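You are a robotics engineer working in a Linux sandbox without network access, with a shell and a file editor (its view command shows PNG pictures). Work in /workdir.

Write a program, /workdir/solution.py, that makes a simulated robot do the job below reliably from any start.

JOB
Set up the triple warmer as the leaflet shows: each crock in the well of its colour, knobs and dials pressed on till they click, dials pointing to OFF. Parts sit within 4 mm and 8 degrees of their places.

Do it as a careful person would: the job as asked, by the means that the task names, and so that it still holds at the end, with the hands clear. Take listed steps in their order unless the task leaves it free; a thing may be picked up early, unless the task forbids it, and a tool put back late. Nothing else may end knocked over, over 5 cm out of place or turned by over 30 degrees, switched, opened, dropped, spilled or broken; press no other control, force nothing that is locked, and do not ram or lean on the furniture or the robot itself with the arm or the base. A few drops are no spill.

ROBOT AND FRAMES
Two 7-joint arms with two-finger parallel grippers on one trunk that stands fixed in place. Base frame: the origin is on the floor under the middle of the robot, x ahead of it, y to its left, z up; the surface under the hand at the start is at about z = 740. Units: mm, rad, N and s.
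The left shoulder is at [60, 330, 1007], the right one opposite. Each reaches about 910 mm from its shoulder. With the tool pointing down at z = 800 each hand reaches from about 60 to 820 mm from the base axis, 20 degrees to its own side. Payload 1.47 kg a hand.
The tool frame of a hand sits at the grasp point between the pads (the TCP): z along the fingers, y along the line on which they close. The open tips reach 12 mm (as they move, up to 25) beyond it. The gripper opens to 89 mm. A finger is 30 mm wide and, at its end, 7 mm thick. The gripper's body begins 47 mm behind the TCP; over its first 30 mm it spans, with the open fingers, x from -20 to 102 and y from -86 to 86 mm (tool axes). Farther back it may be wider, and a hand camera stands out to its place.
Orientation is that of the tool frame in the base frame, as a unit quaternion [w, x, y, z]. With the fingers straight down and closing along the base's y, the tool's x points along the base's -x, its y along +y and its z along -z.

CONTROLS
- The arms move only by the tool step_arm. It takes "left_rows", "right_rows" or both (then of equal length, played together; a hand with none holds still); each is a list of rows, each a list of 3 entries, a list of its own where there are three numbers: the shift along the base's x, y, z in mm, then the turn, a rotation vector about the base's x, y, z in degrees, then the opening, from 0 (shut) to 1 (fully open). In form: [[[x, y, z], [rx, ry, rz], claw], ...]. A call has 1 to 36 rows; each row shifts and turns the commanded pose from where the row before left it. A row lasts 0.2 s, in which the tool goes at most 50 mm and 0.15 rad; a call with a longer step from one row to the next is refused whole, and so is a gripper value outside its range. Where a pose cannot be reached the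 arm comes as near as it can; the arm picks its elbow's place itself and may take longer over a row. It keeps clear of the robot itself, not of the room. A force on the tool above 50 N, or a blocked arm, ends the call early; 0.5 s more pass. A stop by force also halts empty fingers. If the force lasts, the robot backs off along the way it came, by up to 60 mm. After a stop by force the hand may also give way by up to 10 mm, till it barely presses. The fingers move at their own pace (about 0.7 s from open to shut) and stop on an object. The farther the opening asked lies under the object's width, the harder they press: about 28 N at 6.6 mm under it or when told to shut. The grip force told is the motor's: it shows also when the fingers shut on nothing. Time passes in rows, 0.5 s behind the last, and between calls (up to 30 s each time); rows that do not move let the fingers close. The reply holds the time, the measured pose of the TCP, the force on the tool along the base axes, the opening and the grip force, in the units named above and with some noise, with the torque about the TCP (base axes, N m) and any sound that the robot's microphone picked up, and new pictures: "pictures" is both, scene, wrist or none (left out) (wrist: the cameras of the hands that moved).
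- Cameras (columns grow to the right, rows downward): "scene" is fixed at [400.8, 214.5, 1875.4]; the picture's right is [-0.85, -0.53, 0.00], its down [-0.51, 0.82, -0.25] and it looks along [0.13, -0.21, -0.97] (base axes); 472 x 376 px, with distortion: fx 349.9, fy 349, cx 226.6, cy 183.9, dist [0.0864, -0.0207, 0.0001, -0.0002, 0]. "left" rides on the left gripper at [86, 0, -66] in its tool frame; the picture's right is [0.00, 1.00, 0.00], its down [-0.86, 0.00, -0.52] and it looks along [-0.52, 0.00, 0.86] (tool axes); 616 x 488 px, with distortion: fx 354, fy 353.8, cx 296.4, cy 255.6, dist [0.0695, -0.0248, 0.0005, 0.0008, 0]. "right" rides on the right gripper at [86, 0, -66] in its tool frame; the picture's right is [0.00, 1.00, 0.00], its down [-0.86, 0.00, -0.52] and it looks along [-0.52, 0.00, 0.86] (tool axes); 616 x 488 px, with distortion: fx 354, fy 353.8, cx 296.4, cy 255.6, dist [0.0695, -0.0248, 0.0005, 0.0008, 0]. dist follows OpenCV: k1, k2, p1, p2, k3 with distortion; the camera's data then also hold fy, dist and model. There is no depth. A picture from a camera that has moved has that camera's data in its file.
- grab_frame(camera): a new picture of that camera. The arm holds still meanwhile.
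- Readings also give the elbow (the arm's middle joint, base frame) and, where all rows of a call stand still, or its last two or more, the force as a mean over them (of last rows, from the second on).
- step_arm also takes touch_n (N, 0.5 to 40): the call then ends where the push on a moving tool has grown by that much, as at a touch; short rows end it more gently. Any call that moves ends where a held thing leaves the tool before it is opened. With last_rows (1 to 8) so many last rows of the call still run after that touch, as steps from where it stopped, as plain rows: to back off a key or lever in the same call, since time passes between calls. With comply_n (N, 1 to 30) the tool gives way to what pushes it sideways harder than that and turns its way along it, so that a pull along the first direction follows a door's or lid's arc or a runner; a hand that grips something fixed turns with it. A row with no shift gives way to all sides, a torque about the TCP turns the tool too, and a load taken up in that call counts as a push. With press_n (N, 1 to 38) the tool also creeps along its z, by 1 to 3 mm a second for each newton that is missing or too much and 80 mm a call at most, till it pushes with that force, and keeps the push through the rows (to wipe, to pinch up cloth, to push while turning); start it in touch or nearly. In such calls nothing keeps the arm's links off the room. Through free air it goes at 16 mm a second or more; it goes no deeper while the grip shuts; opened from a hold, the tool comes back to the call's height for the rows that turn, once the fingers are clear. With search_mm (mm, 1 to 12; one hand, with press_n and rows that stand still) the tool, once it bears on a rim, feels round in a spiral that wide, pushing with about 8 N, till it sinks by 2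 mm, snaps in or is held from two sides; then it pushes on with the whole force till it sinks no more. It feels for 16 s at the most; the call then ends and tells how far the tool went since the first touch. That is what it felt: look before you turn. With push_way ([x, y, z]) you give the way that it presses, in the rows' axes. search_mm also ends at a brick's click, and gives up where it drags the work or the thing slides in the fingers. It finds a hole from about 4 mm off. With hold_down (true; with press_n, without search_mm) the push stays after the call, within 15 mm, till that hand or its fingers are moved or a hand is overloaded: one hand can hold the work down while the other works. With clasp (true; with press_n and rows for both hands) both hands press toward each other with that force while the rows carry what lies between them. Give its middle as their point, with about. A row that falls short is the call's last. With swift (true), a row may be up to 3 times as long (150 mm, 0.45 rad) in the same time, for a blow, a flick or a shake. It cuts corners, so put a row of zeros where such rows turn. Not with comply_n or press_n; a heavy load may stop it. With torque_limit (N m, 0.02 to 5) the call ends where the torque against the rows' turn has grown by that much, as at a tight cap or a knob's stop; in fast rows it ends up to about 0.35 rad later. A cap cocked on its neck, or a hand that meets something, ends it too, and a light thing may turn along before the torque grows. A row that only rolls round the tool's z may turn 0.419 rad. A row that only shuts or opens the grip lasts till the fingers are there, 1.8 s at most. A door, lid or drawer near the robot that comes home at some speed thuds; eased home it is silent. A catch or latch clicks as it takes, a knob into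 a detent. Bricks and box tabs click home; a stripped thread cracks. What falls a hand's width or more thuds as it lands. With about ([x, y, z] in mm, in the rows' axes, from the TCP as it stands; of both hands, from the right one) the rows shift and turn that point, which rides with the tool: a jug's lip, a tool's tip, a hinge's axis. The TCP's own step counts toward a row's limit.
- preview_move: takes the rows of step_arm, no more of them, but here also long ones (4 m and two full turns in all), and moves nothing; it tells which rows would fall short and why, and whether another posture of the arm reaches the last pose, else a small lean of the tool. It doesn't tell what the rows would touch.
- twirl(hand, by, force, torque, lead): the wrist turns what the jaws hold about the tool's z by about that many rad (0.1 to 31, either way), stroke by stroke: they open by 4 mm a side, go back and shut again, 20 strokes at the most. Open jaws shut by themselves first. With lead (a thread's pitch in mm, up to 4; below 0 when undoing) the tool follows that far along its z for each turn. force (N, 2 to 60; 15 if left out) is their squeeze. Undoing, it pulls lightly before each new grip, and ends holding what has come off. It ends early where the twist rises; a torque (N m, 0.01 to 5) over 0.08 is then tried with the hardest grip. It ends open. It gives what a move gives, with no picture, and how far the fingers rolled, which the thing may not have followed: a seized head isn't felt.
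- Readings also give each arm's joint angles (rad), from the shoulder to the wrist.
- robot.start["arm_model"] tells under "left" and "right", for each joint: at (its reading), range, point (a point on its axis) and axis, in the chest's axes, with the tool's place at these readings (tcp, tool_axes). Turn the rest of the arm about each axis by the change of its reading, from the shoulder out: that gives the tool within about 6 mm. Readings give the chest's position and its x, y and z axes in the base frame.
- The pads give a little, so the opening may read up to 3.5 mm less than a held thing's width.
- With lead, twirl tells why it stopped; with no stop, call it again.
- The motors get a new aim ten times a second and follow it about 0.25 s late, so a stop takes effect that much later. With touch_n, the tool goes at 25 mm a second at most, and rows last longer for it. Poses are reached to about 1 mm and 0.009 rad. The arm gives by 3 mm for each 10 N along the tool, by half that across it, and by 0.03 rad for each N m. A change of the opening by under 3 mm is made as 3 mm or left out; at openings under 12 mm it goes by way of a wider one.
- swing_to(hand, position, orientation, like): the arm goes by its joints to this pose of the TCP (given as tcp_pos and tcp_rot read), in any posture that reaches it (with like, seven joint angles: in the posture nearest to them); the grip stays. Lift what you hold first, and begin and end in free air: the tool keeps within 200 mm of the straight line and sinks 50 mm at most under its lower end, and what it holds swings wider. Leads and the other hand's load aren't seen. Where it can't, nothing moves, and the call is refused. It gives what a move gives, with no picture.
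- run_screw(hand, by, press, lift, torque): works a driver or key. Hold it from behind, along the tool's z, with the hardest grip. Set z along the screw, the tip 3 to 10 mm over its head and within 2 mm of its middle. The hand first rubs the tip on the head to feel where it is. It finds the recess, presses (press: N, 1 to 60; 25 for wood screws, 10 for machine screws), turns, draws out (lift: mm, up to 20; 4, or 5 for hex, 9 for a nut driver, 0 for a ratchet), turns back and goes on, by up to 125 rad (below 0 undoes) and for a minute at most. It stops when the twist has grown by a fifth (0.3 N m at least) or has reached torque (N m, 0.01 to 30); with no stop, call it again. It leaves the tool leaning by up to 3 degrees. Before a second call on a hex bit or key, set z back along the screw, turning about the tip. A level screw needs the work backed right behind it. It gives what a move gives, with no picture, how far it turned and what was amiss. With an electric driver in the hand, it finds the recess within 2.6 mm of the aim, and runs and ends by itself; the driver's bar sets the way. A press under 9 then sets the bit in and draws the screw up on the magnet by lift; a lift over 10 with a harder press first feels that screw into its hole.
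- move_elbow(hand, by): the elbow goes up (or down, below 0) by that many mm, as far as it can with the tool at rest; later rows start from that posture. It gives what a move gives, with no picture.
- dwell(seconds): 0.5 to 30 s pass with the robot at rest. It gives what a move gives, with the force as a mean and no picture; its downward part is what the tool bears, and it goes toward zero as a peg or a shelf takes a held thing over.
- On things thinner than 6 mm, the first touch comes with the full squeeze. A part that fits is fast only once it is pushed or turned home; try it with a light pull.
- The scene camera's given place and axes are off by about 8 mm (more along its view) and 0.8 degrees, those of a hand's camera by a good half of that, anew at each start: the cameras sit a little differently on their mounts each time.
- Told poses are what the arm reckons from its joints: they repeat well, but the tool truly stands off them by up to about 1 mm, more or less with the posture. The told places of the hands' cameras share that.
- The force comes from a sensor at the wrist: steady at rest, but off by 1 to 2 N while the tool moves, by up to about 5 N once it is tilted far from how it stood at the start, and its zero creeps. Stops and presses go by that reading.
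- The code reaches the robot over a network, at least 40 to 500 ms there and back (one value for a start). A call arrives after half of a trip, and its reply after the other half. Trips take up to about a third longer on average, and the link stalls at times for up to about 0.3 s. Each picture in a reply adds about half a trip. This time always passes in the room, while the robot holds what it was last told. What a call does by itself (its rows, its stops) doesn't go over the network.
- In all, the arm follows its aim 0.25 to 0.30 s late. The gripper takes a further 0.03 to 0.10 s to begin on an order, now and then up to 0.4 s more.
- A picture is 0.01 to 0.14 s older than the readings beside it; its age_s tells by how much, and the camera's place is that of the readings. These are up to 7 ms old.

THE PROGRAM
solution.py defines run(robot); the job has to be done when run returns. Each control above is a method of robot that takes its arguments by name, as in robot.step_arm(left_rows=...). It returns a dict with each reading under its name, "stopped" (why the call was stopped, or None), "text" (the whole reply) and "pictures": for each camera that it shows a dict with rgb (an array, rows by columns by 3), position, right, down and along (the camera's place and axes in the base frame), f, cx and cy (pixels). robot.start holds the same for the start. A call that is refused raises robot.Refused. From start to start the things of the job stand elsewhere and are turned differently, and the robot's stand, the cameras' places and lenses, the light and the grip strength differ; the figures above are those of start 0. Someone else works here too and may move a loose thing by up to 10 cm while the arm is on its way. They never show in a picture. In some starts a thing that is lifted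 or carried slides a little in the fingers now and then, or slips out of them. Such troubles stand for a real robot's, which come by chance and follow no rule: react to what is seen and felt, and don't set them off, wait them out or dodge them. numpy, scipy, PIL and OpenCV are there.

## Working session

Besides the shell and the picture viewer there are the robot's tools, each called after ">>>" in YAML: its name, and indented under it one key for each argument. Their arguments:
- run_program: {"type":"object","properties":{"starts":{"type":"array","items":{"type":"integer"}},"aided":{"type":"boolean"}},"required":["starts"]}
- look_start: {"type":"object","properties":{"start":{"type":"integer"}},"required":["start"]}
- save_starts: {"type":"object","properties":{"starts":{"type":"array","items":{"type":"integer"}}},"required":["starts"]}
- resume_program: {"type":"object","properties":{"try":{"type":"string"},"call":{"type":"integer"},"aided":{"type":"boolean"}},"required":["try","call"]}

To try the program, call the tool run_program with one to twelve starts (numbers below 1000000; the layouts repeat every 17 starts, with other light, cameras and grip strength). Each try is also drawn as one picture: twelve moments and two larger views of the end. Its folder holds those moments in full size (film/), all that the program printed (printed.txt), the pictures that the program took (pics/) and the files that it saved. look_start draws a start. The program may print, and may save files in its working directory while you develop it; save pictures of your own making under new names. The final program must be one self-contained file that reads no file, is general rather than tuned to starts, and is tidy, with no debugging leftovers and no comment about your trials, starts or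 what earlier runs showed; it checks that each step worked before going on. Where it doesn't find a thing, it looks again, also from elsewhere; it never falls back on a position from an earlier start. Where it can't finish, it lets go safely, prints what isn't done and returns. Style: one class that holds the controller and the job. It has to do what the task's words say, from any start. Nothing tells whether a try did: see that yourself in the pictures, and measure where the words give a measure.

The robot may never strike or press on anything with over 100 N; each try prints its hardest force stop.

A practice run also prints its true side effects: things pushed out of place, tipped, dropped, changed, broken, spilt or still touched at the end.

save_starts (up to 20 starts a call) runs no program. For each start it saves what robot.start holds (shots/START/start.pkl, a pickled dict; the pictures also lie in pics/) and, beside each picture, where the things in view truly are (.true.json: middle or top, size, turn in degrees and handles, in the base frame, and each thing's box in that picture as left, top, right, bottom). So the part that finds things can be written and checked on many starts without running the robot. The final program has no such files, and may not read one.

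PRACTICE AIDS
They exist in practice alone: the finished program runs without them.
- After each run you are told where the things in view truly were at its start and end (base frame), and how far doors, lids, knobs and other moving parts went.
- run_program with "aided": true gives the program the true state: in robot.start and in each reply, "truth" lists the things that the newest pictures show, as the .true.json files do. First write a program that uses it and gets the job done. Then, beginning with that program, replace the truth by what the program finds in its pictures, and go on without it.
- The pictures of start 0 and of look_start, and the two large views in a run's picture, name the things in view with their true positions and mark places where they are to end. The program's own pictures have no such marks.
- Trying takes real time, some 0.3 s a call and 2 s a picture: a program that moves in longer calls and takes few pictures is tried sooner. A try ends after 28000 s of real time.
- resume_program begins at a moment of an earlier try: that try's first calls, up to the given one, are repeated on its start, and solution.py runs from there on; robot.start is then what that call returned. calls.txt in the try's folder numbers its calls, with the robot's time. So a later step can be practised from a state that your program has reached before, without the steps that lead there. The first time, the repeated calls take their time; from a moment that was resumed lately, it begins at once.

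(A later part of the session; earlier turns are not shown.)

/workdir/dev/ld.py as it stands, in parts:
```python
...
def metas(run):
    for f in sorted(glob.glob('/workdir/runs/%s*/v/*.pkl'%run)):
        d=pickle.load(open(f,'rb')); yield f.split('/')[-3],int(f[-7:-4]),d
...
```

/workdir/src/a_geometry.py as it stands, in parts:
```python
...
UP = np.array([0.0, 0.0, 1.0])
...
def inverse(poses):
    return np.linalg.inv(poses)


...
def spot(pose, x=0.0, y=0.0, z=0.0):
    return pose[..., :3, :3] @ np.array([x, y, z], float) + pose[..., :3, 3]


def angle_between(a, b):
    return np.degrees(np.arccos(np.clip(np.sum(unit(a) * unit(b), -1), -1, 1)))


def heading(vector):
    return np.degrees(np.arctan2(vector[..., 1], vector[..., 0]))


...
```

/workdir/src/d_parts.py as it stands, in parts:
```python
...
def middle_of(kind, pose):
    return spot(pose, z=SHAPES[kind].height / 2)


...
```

```bash
cd /workdir && cat dev/an.py && python dev/an.py 022 170
```

```text
# anomalies of runs: python dev/an.py 018
import sys,glob,re
for f in sorted(glob.glob('/workdir/runs/%s*/log.txt'%sys.argv[1])):
    out=[]; taps=0; name=''; presses=[]
    for l in open(f):
        m=re.match(r'\d+ #(\d+) plan_seating (\w+)<.*?> (.*?) -> (move\(\w+ c(\S+))?',l)
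        if m:
            if taps>1: out.append('%s:%dtaps'%(name,taps))
            taps=0; name='#%s %s'%(m[1],m[3].replace(' ','-'))
            if m[5] and float(m[5])>4: out.append('%s:cost%s'%(name,m[5]))
        if "'touch_n': 4}" in l: taps+=1
        m=re.match(r'\d+ #(\d+) plan_relay (\w+)<\S+ \S+ \S+ t(\d+).*?> -> (move\(\w+ c(\S+))?',l)
        if m: out.append('#%s relay(%s t%s c%s)'%(m[1],m[2],m[3],m[5]))
        if l.startswith('!!'): out.append('!'+l[3:].strip())
        if l.startswith('WRONG'): out.append(l.strip())
        if 'REFUSED' in l: out.append('REFUSED')
        if 'thud' in l: out.append('THUD'+l.split()[0])
        if 'Traceback' in l: out.append('CRASH')
        m=re.match(r'\d+ #(\d+) check_seated (.*?) -> False',l)
        if m: out.append('#%s BAD(%s)'%(m[1],m[2]))
        m=re.match(r'\d+ #(\d+) comb (\w+)',l)
        if m: out.append('#%s comb(%s)'%(m[1],m[2]))
        if re.search(r'stopped.*(blocked|above|exceed)',l): out.append('STOP'+l.split()[0])
        if l.startswith('cpu'): out.append('cpu%d'%float(l.split()[1]))
    if taps>1: out.append('%s:%dtaps'%(name,taps))
    print(f.split('/')[-2],'; '.join(out)[:int(sys.argv[2]) if len(sys.argv)>2 else 900])
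022_start45 #67 relay(dial t0 c1.0); !pick_up the fingers didn't close on the dial as they should; #93 comb(dial); #148 red-rest:6taps; #192 green-dial:2taps; #240 cream-dial:2taps; 
022_start49 #89 cream-rest:6taps; #131 red-rest:2taps; #162 green-dial:5taps; #256 red-dial:2taps; #468 cream-knob:2taps; #509 green-knob:5taps; #559 relay(cup t76 c4.1); !confirm th
022_start50 #67 relay(dial t0 c1.3); #86 green-rest:2taps; #118 cream-rest:5taps; #158 red-rest:2taps; #254 red-dial:5taps; !pick_up the crock slipped out of the fingers; #346 comb(c
022_start51 #65 green-rest:5taps; #230 red-dial:5taps; #278 green-crock:cost5.3; #302 cream-crock:cost4.6; !pick_up the fingers didn't close on the lid as they should; #371 comb(lid)
022_start52 #138 green-dial:6taps; #428 cream-knob:2taps; cpu59
022_start54 #171 cream-dial:2taps; !pick_up the crock slipped out of the fingers; #265 comb(crock); !pick_up the crock slipped out of the fingers; #317 comb(crock); #481 relay(knob t
022_start55 #65 relay(knob t0 c3.5); #292 cream-crock:cost4.5; #445 cream-knob:2taps; cpu64
022_start56 #158 relay(dial t25 c1.9); #244 red-dial:6taps; #444 relay(knob t99 c2.0); #468 relay(knob t79 c2.1); #488 red-knob:2taps; cpu94
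022_start58 #65 green-rest:2taps; #144 relay(dial t35 c1.5); !pick_up the fingers didn't close on the dial as they should; #186 comb(dial); #197 green-dial:6taps; #288 red-dial:3taps
022_start60 #64 green-rest:6taps; #106 cream-rest:2taps; #137 red-rest:2taps; !pick_up the fingers didn't close on the dial as they should; #194 comb(dial); #206 relay(dial t19 c0.8)
```

```bash
cd /workdir && ls runs/022_start45 && cat runs/022_start45/printed.txt | head -30; ls runs/022_start45/film
```

```text
calls.txt
film
film.png
log.txt
pics
printed.txt
s
solution.py
v
Setback: the fingers didn't close on the dial as they should
Setback: the dial isn't where it was
The warmer is set up.
00_0s.png
01_39s.png
02_64s.png
03_120s.png
04_153s.png
05_221s.png
06_279s.png
07_384s.png
08_477s.png
09_661s.png
10_773s.png
11_900s.png
```

```bash
cd /workdir && python dev/an.py 022 1500
```

```text
022_start45 #67 relay(dial t0 c1.0); !pick_up the fingers didn't close on the dial as they should; #93 comb(dial); #148 red-rest:6taps; #192 green-dial:2taps; #240 cream-dial:2taps; #280 red-dial:6taps; #474 relay(knob t76 c2.6); cpu79
022_start49 #89 cream-rest:6taps; #131 red-rest:2taps; #162 green-dial:5taps; #256 red-dial:2taps; #468 cream-knob:2taps; #509 green-knob:5taps; #559 relay(cup t76 c4.1); !confirm the cup has moved; !pick_up the cup has moved; #596 comb(cup); cpu83
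022_start50 #67 relay(dial t0 c1.3); #86 green-rest:2taps; #118 cream-rest:5taps; #158 red-rest:2taps; #254 red-dial:5taps; !pick_up the crock slipped out of the fingers; #346 comb(crock); cpu80
022_start51 #65 green-rest:5taps; #230 red-dial:5taps; #278 green-crock:cost5.3; #302 cream-crock:cost4.6; !pick_up the fingers didn't close on the lid as they should; #371 comb(lid); #516 green-knob:2taps; cpu75
022_start52 #138 green-dial:6taps; #428 cream-knob:2taps; cpu59
022_start54 #171 cream-dial:2taps; !pick_up the crock slipped out of the fingers; #265 comb(crock); !pick_up the crock slipped out of the fingers; #317 comb(crock); #481 relay(knob t176 c3.9); #511 comb(knob); #523 relay(knob t176 c3.7); #544 relay(knob t76 c2.0); #600 green-knob:2taps; cpu135
022_start55 #65 relay(knob t0 c3.5); #292 cream-crock:cost4.5; #445 cream-knob:2taps; cpu64
022_start56 #158 relay(dial t25 c1.9); #244 red-dial:6taps; #444 relay(knob t99 c2.0); #468 relay(knob t79 c2.1); #488 red-knob:2taps; cpu94
022_start58 #65 green-rest:2taps; #144 relay(dial t35 c1.5); !pick_up the fingers didn't close on the dial as they should; #186 comb(dial); #197 green-dial:6taps; #288 red-dial:3taps; #540 relay(knob t177 c3.7); REFUSED; !set_down the knob slipped out of the fingers; #560 comb(knob); #572 relay(knob t80 c2.1); cpu105
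022_start60 #64 green-rest:6taps; #106 cream-rest:2taps; #137 red-rest:2taps; !pick_up the fingers didn't close on the dial as they should; #194 comb(dial); #206 relay(dial t19 c0.8); #300 red-dial:5taps; cpu78
```

View /workdir/runs/022_start58/film.png

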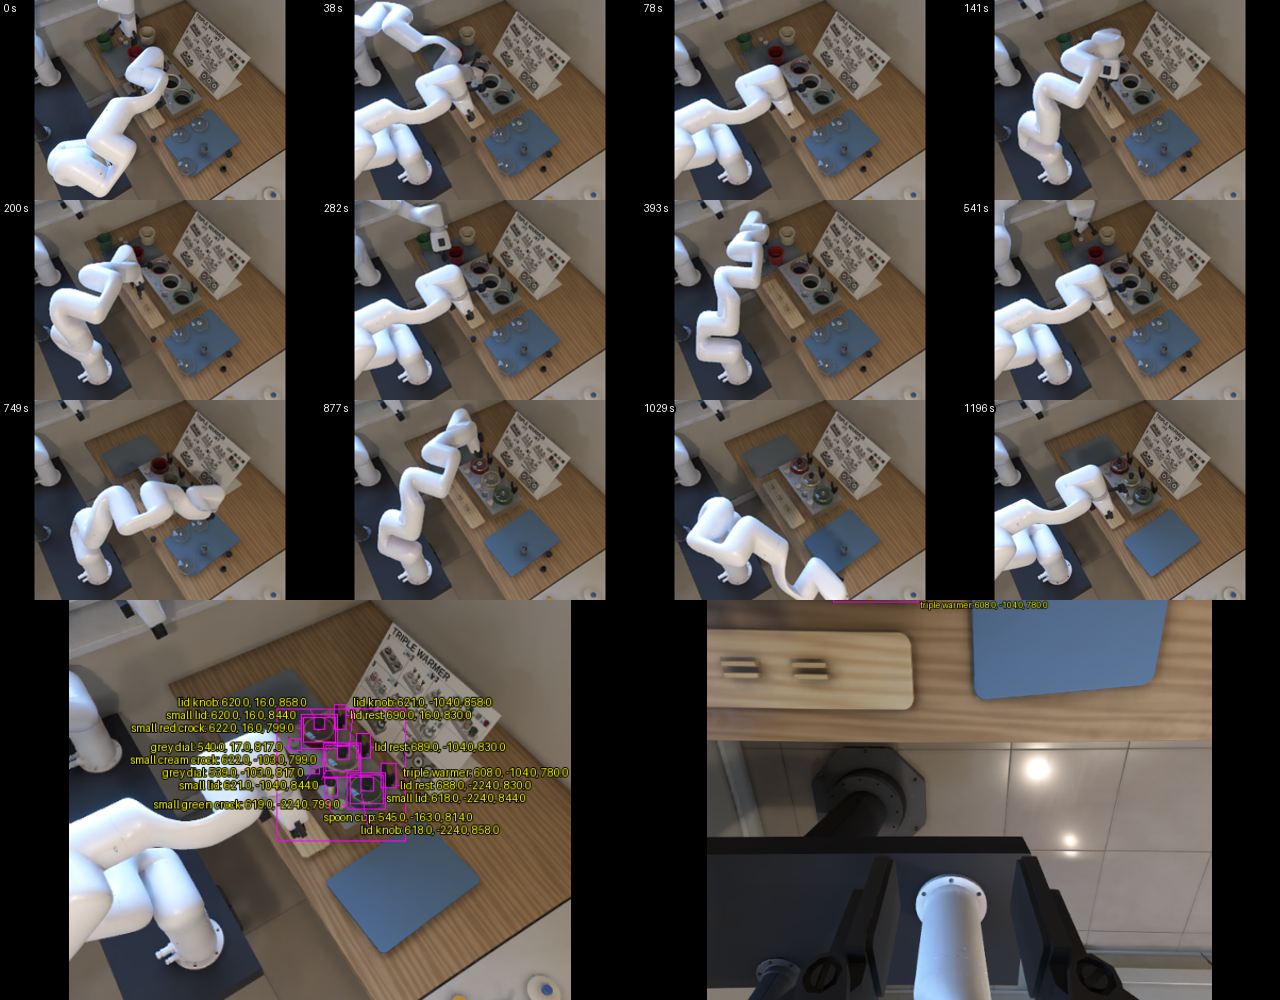

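```bash
cd /workdir && grep -nE "^[0-9]+ #(4[7-9][0-9]|5[0-2][0-9]) |^   #(4[7-9][0-9]|5[0-2][0-9]) |^!!" runs/022_start54/log.txt | cut -c1-210 | sed -n 4,30p; echo; grep -B6 -A8 REFUSED runs/022_start58/log.txt | cut -c1-260
```

```text
228:   #471 step_arm {'press_n': 20, 'comply_n': 2} <529.3 11.7 897.5 t172.3 h-1> F [-1.5 -2.  18.9] op 0.0  
229:   #472 step_arm {'press_n': 28, 'comply_n': 2} <529.2 11.1 896.2 t173.3 h-2> F [-1.9 -1.3 25.7] op 0.0  ['heard: snap']
230:719 #473 press_home red knob ->   cpu0.2
231:719 #474 track_deck view134 ->  <503.5 -108.8 807.4 t0.0 h0> 0.33 cpu0.0
233:719 #474 check_seated red knob -> True  cpu0.2
234:729 #481 locate knob<448.4 -611.3 767.3 t176.9 h-180> -> True  cpu0.7
235:729 #481 plan_seating knob<448.4 -611.3 767.3 t176.9 h-180> cream knob ->   cpu0.0
236:729 #481 plan_relay knob<448.4 -611.3 767.3 t176.9 h-180> -> move(right c3.9 lean-160 w21 sp14 pick<451.6 -606.9 777.1 t160.7 h-119> put<488.5 -488.4 784.9 t132.0 h-90>)  cpu9.8
237:745 #484 confirm knob<448.6 -611.0 767.2 t177.0 h-180> view138 ->   cpu0.0
238:751 #488 pick_up knob<448.6 -611.0 767.2 t177.0 h-180> move(right c3.9 lean-160 w21 sp14 pick<451.6 -606.9 777.1 t160.7 h-119> put<488.5 -488.4 784.9 t132.0 h-90>) ->   cpu0.1
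239:754 #490 see_load view139 ->  held [  4.6   0.3 -10.2] lean -157.8 roll 0.0 spin -61.8 cpu0.0
240:761 #494 set_down <488.5 -488.4 784.9 t132.0 h-90> ->   cpu0.2
241:770 #501 locate knob<488.5 -480.9 776.4 t112.4 h-167> -> False  cpu1.0
242:783 #511 comb knob [view143 view144 view145 view146 view147] [ 488.4 -468.4  771.2] -> [knob<502.6 -443.0 776.4 t178.6 h-77> s0.83 knob<502.8 -440.0 740.2 t6.5 h-101> s0.58 knob<497.0 -457.4 754.5 t62.1 h48
243:797 #517 locate knob<502.4 -442.3 777.1 t176.9 h-77> -> True  cpu1.1
244:797 #517 find_again knob<502.4 -442.3 777.1 t176.9 h-77> ->   cpu9.2
245:804 #523 locate knob<502.4 -441.9 777.1 t176.6 h-77> -> True  cpu0.5
246:804 #523 plan_seating knob<502.4 -441.9 777.1 t176.6 h-77> cream knob ->   cpu0.0
247:804 #523 plan_relay knob<502.4 -441.9 777.1 t176.6 h-77> -> move(right c3.7 lean140 w21 sp14 pick<506.2 -458.7 782.5 t143.4 h-78> put<438.2 -572.2 772.3 t125.0 h-120>)  cpu9.7
248:818 #526 confirm knob<502.7 -441.9 777.1 t176.5 h-77> view154 ->   cpu0.0

970 #533 check_seated cream knob -> True  cpu0.2
982 #540 locate knob<574.3 -636.7 768.6 t177.3 h-180> -> True  cpu0.7
982 #540 plan_seating knob<574.3 -636.7 768.6 t177.3 h-180> green knob ->   cpu0.0
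982 #540 plan_relay knob<574.3 -636.7 768.6 t177.3 h-180> -> move(right c3.7 lean140 w21 sp14 pick<559.4 -645.5 773.4 t141.3 h-152> put<403.7 -639.9 772.3 t125.0 h60>)  cpu9.4
997 #543 confirm knob<574.0 -636.6 768.6 t177.2 h-180> view149 ->   cpu0.0
1006 #547 pick_up knob<574.0 -636.6 768.6 t177.2 h-180> move(right c3.7 lean140 w21 sp14 pick<559.4 -645.5 773.4 t141.3 h-152> put<403.7 -639.9 772.3 t125.0 h60>) ->   cpu0.1
   REFUSED swing_to it found no way there; nothing moved
   #550 swing_to {} <408.4 -633.9 834.0 t125.9 h61> F [ 0.7 -0.7 -0.1] op 0.0 stopped (right hand): the held thing left the tool; the comm 
!! set_down the knob slipped out of the fingers
1029 #560 comb knob [view150 view151 view152 view153 view154] [ 408.4 -633.9  834. ] -> [knob<355.3 -725.3 751.6 t78.9 h29> s0.62]  cpu8.0
1045 #566 locate knob<354.9 -725.3 752.2 t81.6 h79> -> True  cpu1.1
1045 #566 find_again knob<354.9 -725.3 752.2 t81.6 h79> ->   cpu9.6
1054 #572 locate knob<355.0 -725.4 752.4 t80.7 h39> -> True  cpu0.5
1054 #572 plan_seating knob<355.0 -725.4 752.4 t80.7 h39> green knob ->   cpu0.0
1054 #572 plan_relay knob<355.0 -725.4 752.4 t80.7 h39> -> move(right c2.1 lean40 w30 sp14 pick<376.7 -708.7 772.7 t139.3 h38> put<459.2 146.6 785.0 t152.0 h120>)  cpu4.6
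```

```bash
cd /workdir && cat > dev/q36.py <<'EOF'
# error of held part relative to its seat (estimate minus truth), per kind and hand
exec(open('dev/ld.py').read())
import collections
R=collections.defaultdict(list)
for pat in sys.argv[1:]:
  prev=None
  for run,n,d in metas(pat):
    if not d['load'] or not d['truth'] or d['deck'] is None: continue
    k,p,s=d['load']
    if k not in('rest','dial','cup'): continue
    pose=d['tool']@p
    loc=spot(inverse(d['deck'])@pose)
    if abs(loc[0])>100 or abs(loc[1])>150 or loc[2]>{'rest':14,'dial':24,'cup':12}[k]: continue
    ts=[t for t in d['truth'] if t['name'].split()[-1]==k]; m=middle_of(k,pose)
    t=min(ts,key=lambda t:np.linalg.norm(m-t['centre']),default=None); w=[t for t in d['truth'] if 'warmer' in t['name']]
    if t is None or not w or np.linalg.norm(m-t['centre'])>10: continue
    e=m-t['centre']; de=spot(d['deck'])[:2]-w[0]['centre'][:2]
    R[k,d['hand']].append(np.r_[e,de,e[:2]-de,heading(d['tool'][:3,0]),angle_between(d['tool'][:3,2],-UP)])
for k in sorted(R):
    a=np.array(R[k]); print(k,len(a),'part',np.median(a[:,:3],0),'deck',np.median(a[:,3:5],0),'rel',np.median(a[:,5:7],0),'sd',a[:,5:7].std(0),'tilt',np.median(a[:,8]))
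EOF
OMP_NUM_THREADS=1 timeout 500 python dev/q36.py 022 021
```

```text
('cup', 'left') 3 part [-1.32 -0.14  0.37] deck [-0.67  0.06] rel [-1.03 -0.58] sd [0.43 0.63] tilt 0.3437734738747033
('cup', 'right') 15 part [-0.48  0.07 -0.24] deck [0.35 0.03] rel [-0.51 -0.24] sd [0.61 0.82] tilt 9.552221167146886
('dial', 'left') 48 part [-0.55 -0.11  0.24] deck [-0.25 -0.04] rel [-0.12  0.06] sd [0.42 0.56] tilt 4.764702110307408
('dial', 'right') 13 part [-0.29  0.02 -0.36] deck [0.06 0.6 ] rel [-0.36 -0.19] sd [0.73 0.34] tilt 0.2561776078252771
('rest', 'left') 29 part [-0.87 -0.19 -1.01] deck [-0.29 -0.62] rel [-0.48  0.14] sd [0.58 0.44] tilt 10.211331607592648
('rest', 'right') 42 part [-0.86  0.05 -1.24] deck [-0.01  0.43] rel [-0.8  -0.48] sd [0.66 0.73] tilt 10.157396452302134
```

```bash
cd /workdir && cat src/a_geometry.py; python -m pyflakes --version; awk 'length>120{c++} END{print c" lines >120"}' src/*.py; awk 'length>120{print FILENAME": "FNR": "length}' src/*.py | wc -l
```

```text
"""Sets up the triple warmer in the leaflet's order: lid rests, dials, crocks, lids, knobs, spoon cup.

The hand cameras are calibrated on the warmer's deck.  Parts are found and measured by fitting
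their outlines to pictures.  Grips are chosen so that the arm reaches both the part and its seat
without touching anything; where no such grip exists, the part is set down on the way.

Units are mm, N and degrees (joints: rad).  Poses are 4 x 4 matrices, often stacked.
"""
import functools
import itertools
from types import SimpleNamespace as Record

import cv2
import numpy as np
from numpy.lib.stride_tricks import sliding_window_view
from scipy.ndimage import maximum_filter
from scipy.spatial.transform import Rotation

# ---------------------------------------------------------------------------------------------
# Poses
# ---------------------------------------------------------------------------------------------

UP = np.array([0.0, 0.0, 1.0])


def unit(vectors):
    vectors = np.asarray(vectors, float)
    return vectors / np.maximum(np.linalg.norm(vectors, axis=-1, keepdims=True), 1e-9)


def shift(x=0.0, y=0.0, z=0.0):
    offsets = np.stack(np.broadcast_arrays(x, y, z), -1)
    poses = np.tile(np.eye(4), offsets.shape[:-1] + (1, 1))
    poses[..., :3, 3] = offsets
    return poses


def turn(axis, degrees):
    """Rotation about the axis 'x', 'y' or 'z'."""
    angle = np.radians(degrees)
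    i, j = {"x": (1, 2), "y": (2, 0), "z": (0, 1)}[axis]
    poses = np.tile(np.eye(4), np.shape(angle) + (1, 1))
    poses[..., i, i] = poses[..., j, j] = np.cos(angle)
    poses[..., j, i], poses[..., i, j] = np.sin(angle), -np.sin(angle)
    return poses


def twist(step):
    """Pose from a shift followed by a rotation vector (six numbers)."""
    pose = shift(*step[:3])
    pose[:3, :3] = Rotation.from_rotvec(step[3:], degrees=True).as_matrix()
    return pose


def untwist(pose):
    return np.r_[pose[:3, 3], Rotation.from_matrix(pose[:3, :3]).as_rotvec(degrees=True)]


def inverse(poses):
    return np.linalg.inv(poses)


def carry(poses, points):
    """The points as the poses place them."""
    return np.asarray(points, float) @ np.swapaxes(poses[..., :3, :3], -1, -2) + poses[..., None, :3, 3]


def spot(pose, x=0.0, y=0.0, z=0.0):
    return pose[..., :3, :3] @ np.array([x, y, z], float) + pose[..., :3, 3]


def angle_between(a, b):
    return np.degrees(np.arccos(np.clip(np.sum(unit(a) * unit(b), -1), -1, 1)))


def heading(vector):
    return np.degrees(np.arctan2(vector[..., 1], vector[..., 0]))


def wrapped(degrees, period=360):
    return (degrees + period / 2) % period - period / 2


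# ---------------------------------------------------------------------------------------------
# Solids: functions that give the signed distance of points.  An obstacle is a pose and a solid.
# ---------------------------------------------------------------------------------------------

def bounded(*excesses):
    """Signed distance to a shape from the distances to its bounds in perpendicular directions."""
    outside = np.sqrt(sum(np.maximum(excess, 0) ** 2 for excess in excesses))
    return outside + np.minimum(np.maximum.reduce(excesses), 0)


def box(*limits):
    middle, half = np.mean(limits, 1), np.ptp(limits, axis=1) / 2
    return lambda points: bounded(*np.moveaxis(np.abs(points - middle) - half, -1, 0))


def polygon_field(corners, cell=0.25, border=40):
    """Signed distance to a polygon, as a function of its two coordinates."""
    low, high = corners.min(0) - border, corners.max(0) + border
    inside = np.zeros(np.int32((high - low) / cell) + 2, np.uint8)
    cv2.fillPoly(inside, [np.int32(np.round((corners - low) / cell))[:, ::-1]], 1)
    table = cell * (cv2.distanceTransform(1 - inside, cv2.DIST_L2, 5) - cv2.distanceTransform(inside, cv2.DIST_L2, 5))

    def field(a, b):
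        near_a, near_b = np.clip(a, low[0], high[0]), np.clip(b, low[1], high[1])
        row, column = np.int32((near_a - low[0]) / cell + 0.5), np.int32((near_b - low[1]) / cell + 0.5)
        return table[row, column] + np.maximum(np.abs(a - near_a), np.abs(b - near_b))
    return field


def clearance(centres, radii, obstacles, enough=30.0):
    """Least gap between each set of balls and the obstacles."""
    gaps = np.full(centres.shape[:-2], enough)
    if not centres.size:
        return gaps
    flat = centres.reshape(-1, *centres.shape[-2:])
    middles = flat.mean(0)
    spreads = np.linalg.norm(flat - middles, axis=-1).max(0) + radii + enough
    for pose, solid in obstacles:
        into = inverse(pose)
        near = solid(carry(into, middles)) < spreads
        if near.any():
            gaps = np.minimum(gaps, (solid(carry(into, centres[..., near, :])) - radii[near]).min(-1))
    return gaps


def sight_lines(points, eye, length):
    return points[:, None] + np.arange(1.0, length, 2.5)[:, None] * unit(eye - points)[:, None]


def in_sight(points, eye, screens):
    """Which points no obstacle hides from an eye."""
    if not screens or not len(points):
        return np.ones(len(points), bool)
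    return clearance(sight_lines(points, eye, 150), np.zeros(60), screens, 1.0) > -0.2


# ---------------------------------------------------------------------------------------------
# The arms and grippers
# ---------------------------------------------------------------------------------------------

HANDS = ("left", "right")
SIDE = {"left": 1, "right": -1}
SHOULDER = {hand: np.array([60.0, 330.0 * side, 1007.0]) for hand, side in SIDE.items()}
UPPER_ARM, FOREARM = np.array([52.5, 0.0, 293.0]), np.array([-77.5, 0.0, 342.5])
WRIST_OFFSET, WRIST_TO_TCP = 76.0, 247.0
UPWARD_STRAIN = 2.0
FULL_OPENING = 89.0
CAMERA_AT = np.array([86.0, 0.0, -66.0])
CAMERA_LEAN = 31.1
POINT_DOWN = turn("x", 180)


def joint_signs(hand):
    """The left arm's rolling joints count the other way round."""
    return np.where(np.arange(7) % 2, 1, -SIDE[hand])


def arm_frames(hand, joints):
    """Frames of the elbow, the wrist and the tool at these joint angles."""
    q = np.moveaxis(np.degrees(joints * joint_signs(hand)), -1, 0)
    elbow = shift(*SHOULDER[hand]) @ turn("z", q[0]) @ turn("y", q[1]) @ turn("z", q[2]) @ shift(*UPPER_ARM)
    wrist = elbow @ turn("y", q[3]) @ shift(*FOREARM) @ turn("z", q[4]) @ turn("y", q[5])
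    return elbow, wrist, wrist @ shift(-WRIST_OFFSET, 0, WRIST_TO_TCP) @ turn("z", q[6] + 180)


def posture(hand, tools):
    """Joint angles that reach tool poses with the elbow upright, and the strain of each.

    The strain grows toward full stretch, joint limits and the straight wrist; it is infinite
    where the pose is out of comfortable reach.  The wrist is bent upward only where nothing else serves.
    """
    joints, strain = bent_posture(hand, tools.reshape(-1, 4, 4), 1)
    others = np.flatnonzero(np.isinf(strain) & (tools[..., 2, 2].ravel() > -0.9))
    if len(others):
        upward, extra = bent_posture(hand, tools.reshape(-1, 4, 4)[others], -1)
        others, upward, extra = (values[np.isfinite(extra)] for values in (others, upward, extra))
        joints[others], strain[others] = upward, extra + UPWARD_STRAIN
    return joints.reshape(tools.shape[:-2] + (7,)), strain.reshape(tools.shape[:-2])


def bent_posture(hand, tools, way):
    """Like posture, with the wrist bent downward (1) or upward (-1)."""
    upper, fore = np.linalg.norm(UPPER_ARM), np.linalg.norm(FOREARM)
    upper_lean, fore_lean = np.arctan2(UPPER_ARM[0], UPPER_ARM[2]), np.arctan2(FOREARM[0], FOREARM[2])
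    flange = tools @ turn("z", 180)
    root = spot(tools, z=-WRIST_TO_TCP) - SHOULDER[hand]
    inward = -np.einsum("...ij,...i->...j", flange[..., :2, :2], root[..., :2])
    q7 = np.arctan2(-inward[..., 1], inward[..., 0])
    for _ in range(10):
        offset = np.cos(q7)[..., None] * flange[..., :3, 0] - np.sin(q7)[..., None] * flange[..., :3, 1]
        wrist = root + WRIST_OFFSET * offset
        out, stretch = np.hypot(wrist[..., 0], wrist[..., 1]), np.linalg.norm(wrist, axis=-1)
        bend = np.arccos(np.clip((stretch ** 2 - upper ** 2 - fore ** 2) / (2 * upper * fore), -1, 1))
        q1 = np.arctan2(wrist[..., 1], wrist[..., 0])
        q2 = (np.arctan2(out, wrist[..., 2]) - upper_lean
              - np.arctan2(fore * np.sin(bend), upper + fore * np.cos(bend)))
        q4 = bend + upper_lean - fore_lean
        rest = turn("y", -np.degrees(q2 + q4)) @ turn("z", -np.degrees(q1)) @ flange
        q5, q6 = np.arctan2(way * rest[..., 1, 2], way * rest[..., 0, 2]), way * np.arccos(np.clip(rest[..., 2, 2], -1, 1))
        last, q7 = q7, np.arctan2(way * rest[..., 2, 1], -way * rest[..., 2, 0])
    loads = np.array([(stretch - 560) / 80, (0.8 - np.abs(q6)) / 0.45, (q6 - 2.0) / 0.6, (-1.1 - q6) / 0.4,
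                      (np.abs(q7) - 1.6) / 1.2, (np.abs(q5) - 0.9) / 0.8, (q4 - 2.5) / 0.4, (230 - out) / 110,
                      (np.abs(q1) - 1.0) / 0.5])
    reached = (loads.max(0) < 1) & (np.abs(q7 - last) < 0.01)
    strain = np.where(reached, (np.maximum(loads, 0) ** 2).sum(0), np.inf)
    return np.stack([q1, q2, 0 * q1, q4, q5, q6, q7], -1) * joint_signs(hand), strain


def arm_balls(hand, joints):
    """Centres and radii of balls that cover the arm; its housings bulge to the outer side."""
    elbow, wrist, tool = arm_frames(hand, joints)
    fore = [spot(elbow) + part * (spot(wrist) - spot(elbow)) for part in (0.25, 0.5, 0.75)]
    bulge = 58 * SIDE[hand] * wrist[..., :3, 1]
    centres = [spot(elbow, x=-UPPER_ARM[0]), spot(elbow), *fore, spot(wrist), spot(tool, z=-WRIST_TO_TCP),
               spot(elbow, y=72 * SIDE[hand]), spot(wrist) + bulge, spot(wrist) + bulge - 70 * unit(spot(wrist) - spot(elbow))]
    return np.stack(centres, -2), np.array([62.0, 66, 66, 60, 55, 62, 46, 56, 45, 42])


def tip_reach(opening):
    """How far the fingertips stand beyond the TCP; they move on an arc."""
    return np.sqrt(55.0 ** 2 - (opening / 2 - 9) ** 2) - 30.2


def finger_balls(opening):
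    """Rows of centre and radius, in the tool frame."""
    half, tip = opening / 2, tip_reach(opening)
    balls = [(x, half + y, tip, 0) for x in (-15, 0, 15) for y in (0, 7)]
    balls += [(x, half + 3.5, tip - z, 3.5) for x in (-11.5, 0, 11.5) for z in (3.5, 12, 22, 32)]
    balls += [(x, half + 7, tip - z, 6.5) for x in (-4, 4) for z in (16, 26, 36)]
    balls += [(0, half + y, tip - z, 10) for y, z in ((11, 47), (22, 55), (34, 62), (45, 69))]
    return np.array([(x, side * y, z, r) for x, y, z, r in balls for side in (1, -1)])


GRIPPER_BODY = np.array(
    [(x, y, -58, 13) for x in (-11, 11) for y in (-40, -20, 0, 20, 40)]
    + [(0, y, -92, 31) for y in (-24, 0, 24)] + [(0, y, -130, 39) for y in (-12, 12)]
    + [(0, 0, -170, 52), (0, 0, -205, 44), (-44, 0, -93, 25), (-44, 0, -108, 22),
       (93, 0, -80, 21), (70, 0, -98, 10), (50, 0, -112, 10)], float)


def gripper_balls(opening):
    return np.vstack([finger_balls(opening), GRIPPER_BODY])


20 lines >120
20
python3.13: No module named pyflakes
```

```bash
cd /workdir && cat > dev/lint.py <<'EOF'
import ast,re,glob,collections
src=''.join(open(f).read() for f in sorted(glob.glob('/workdir/src/*.py'))); t=ast.parse(src)
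words=collections.Counter(re.findall(r'[A-Za-z_]\w*',src))
for n in ast.walk(t):
    if isinstance(n,(ast.FunctionDef,ast.ClassDef)) and words[n.name]<2: print('unused def',n.name)
    if isinstance(n,ast.FunctionDef):
        st={x.id for x in ast.walk(n) if isinstance(x,ast.Name) and isinstance(x.ctx,ast.Store)}|{a.arg for a in n.args.args}
        ld={x.id for x in ast.walk(n) if isinstance(x,ast.Name) and isinstance(x.ctx,ast.Load)}
        if st-ld-{'_','self'}: print('unused local',n.name,st-ld-{'_','self'})
for n in t.body:
    if isinstance(n,ast.Assign):
        for x in ast.walk(n):
            if isinstance(x,ast.Name) and isinstance(x.ctx,ast.Store) and words[x.id]<2: print('unused name',x.id)
    if isinstance(n,(ast.Import,ast.ImportFrom)):
        for a in n.names:
            if words[a.asname or a.name]<2: print('unused import',a.name)
for f in sorted(glob.glob('/workdir/src/*.py')):
    for i,l in enumerate(open(f)):
        if len(l)>121: print(f[13:],i+1,l.rstrip())
EOF
python dev/lint.py
```

```text
unused local deck_outline {'eye'}
unused def __init__
unused name CAMERA_LEAN
a_geometry.py 202         q5, q6 = np.arctan2(way * rest[..., 1, 2], way * rest[..., 0, 2]), way * np.arccos(np.clip(rest[..., 2, 2], -1, 1))
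a_geometry.py 218                spot(elbow, y=72 * SIDE[hand]), spot(wrist) + bulge, spot(wrist) + bulge - 70 * unit(spot(wrist) - spot(elbow))]
c_models.py 63             rates.append(np.c_[pixel_rates(view, points, normals, current), -pixel_rates(view, points, normals, view.eye)])
d_parts.py 84 MARK = joined([line((2.5, y, 18), (13.8, y, 18), 1.4) for y in (-1.65, 1.65)] + [line((1.9, -1.1, 18), (1.9, 1.1, 18), 0.7)])
d_parts.py 144     spokes = points[:, 1:] - [0, SHAPES[kind].height / 2] if kind == "rest" else carry(pose, points) - middle_of(kind, pose)
d_parts.py 296     return fit_part("dial", pose, views, screens, (1, 1, 0.5, 0.5, 0.5, 10), pose, marked=True, rounds=((4, 3, 2), (2, 2, 2)))
f_plan.py 22 RELAY_TILTS = {"rest": [(90,)], "crock": [(0,)], "lid": [(0,)], "dial": [(0, 12), (90, 108)], "knob": [(0, 12), (85, 112)],
f_plan.py 86     costs = np.where((tilt < STEEPEST_TOOL) & (roll < 0.52), 0.5 * (tilt / 35) ** 2 + 12 * np.maximum(roll - 0.15, 0), np.inf)
g_job.py 115         """The joint angles at the stops of a clear way to a pose through one of these middles; none if there is no way."""
g_job.py 217         tools, costs = self.open_views(hand, viewpoints(target, 240, range(-165, 166, 15), range(-15, 61, 15), (31, 16)))
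g_job.py 281         self.ridges = [(self.board @ shift(x, y), RIDGE_SOLID) for x in (-6.5, 6.5) for y in HOLDERS if self.board is not None]
g_job.py 307             part = Record(kind=match.kind, pose=match.pose, shade=match.shade, colour=None, lost_at=None, places=[], tries=0)
g_job.py 321             np.linalg.norm((middle_of(part.kind, part.pose) - place)[:2]) > SHAPES[part.kind].radius for part in others))
g_job.py 326         twins = [part for part in self.parts if part.kind == match.kind and part is not without and part.lost_at is None]
g_job.py 408         costs = costs[near] + [3 * (1 - in_sight(points, spot(eye), screens + self.fixtures).mean()) for eye in eyes[near]]
g_job.py 426         matches = [refined(part.kind, part.pose, views, screens), self.match(part.kind, views, middle_of(part.kind, part.pose), part)]
g_job.py 496                         taking = np.maximum(taking, efforts(hand, picks, lift, balls, self.floors, obstacles, best.cost))
g_job.py 523             setting = lift_for(entry), padded_gripper(grip.width, grip.width + 10), self.floors, self.obstacles(hand, part)
g_job.py 742         costs = {side: efforts(side, part.pose @ touches, 50, padded_gripper(0), self.floors, self.obstacles(side, part))
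g_job.py 796                                                            np.linalg.norm(spot(part.pose) - spot(self.seat_pose(seat)))))
```

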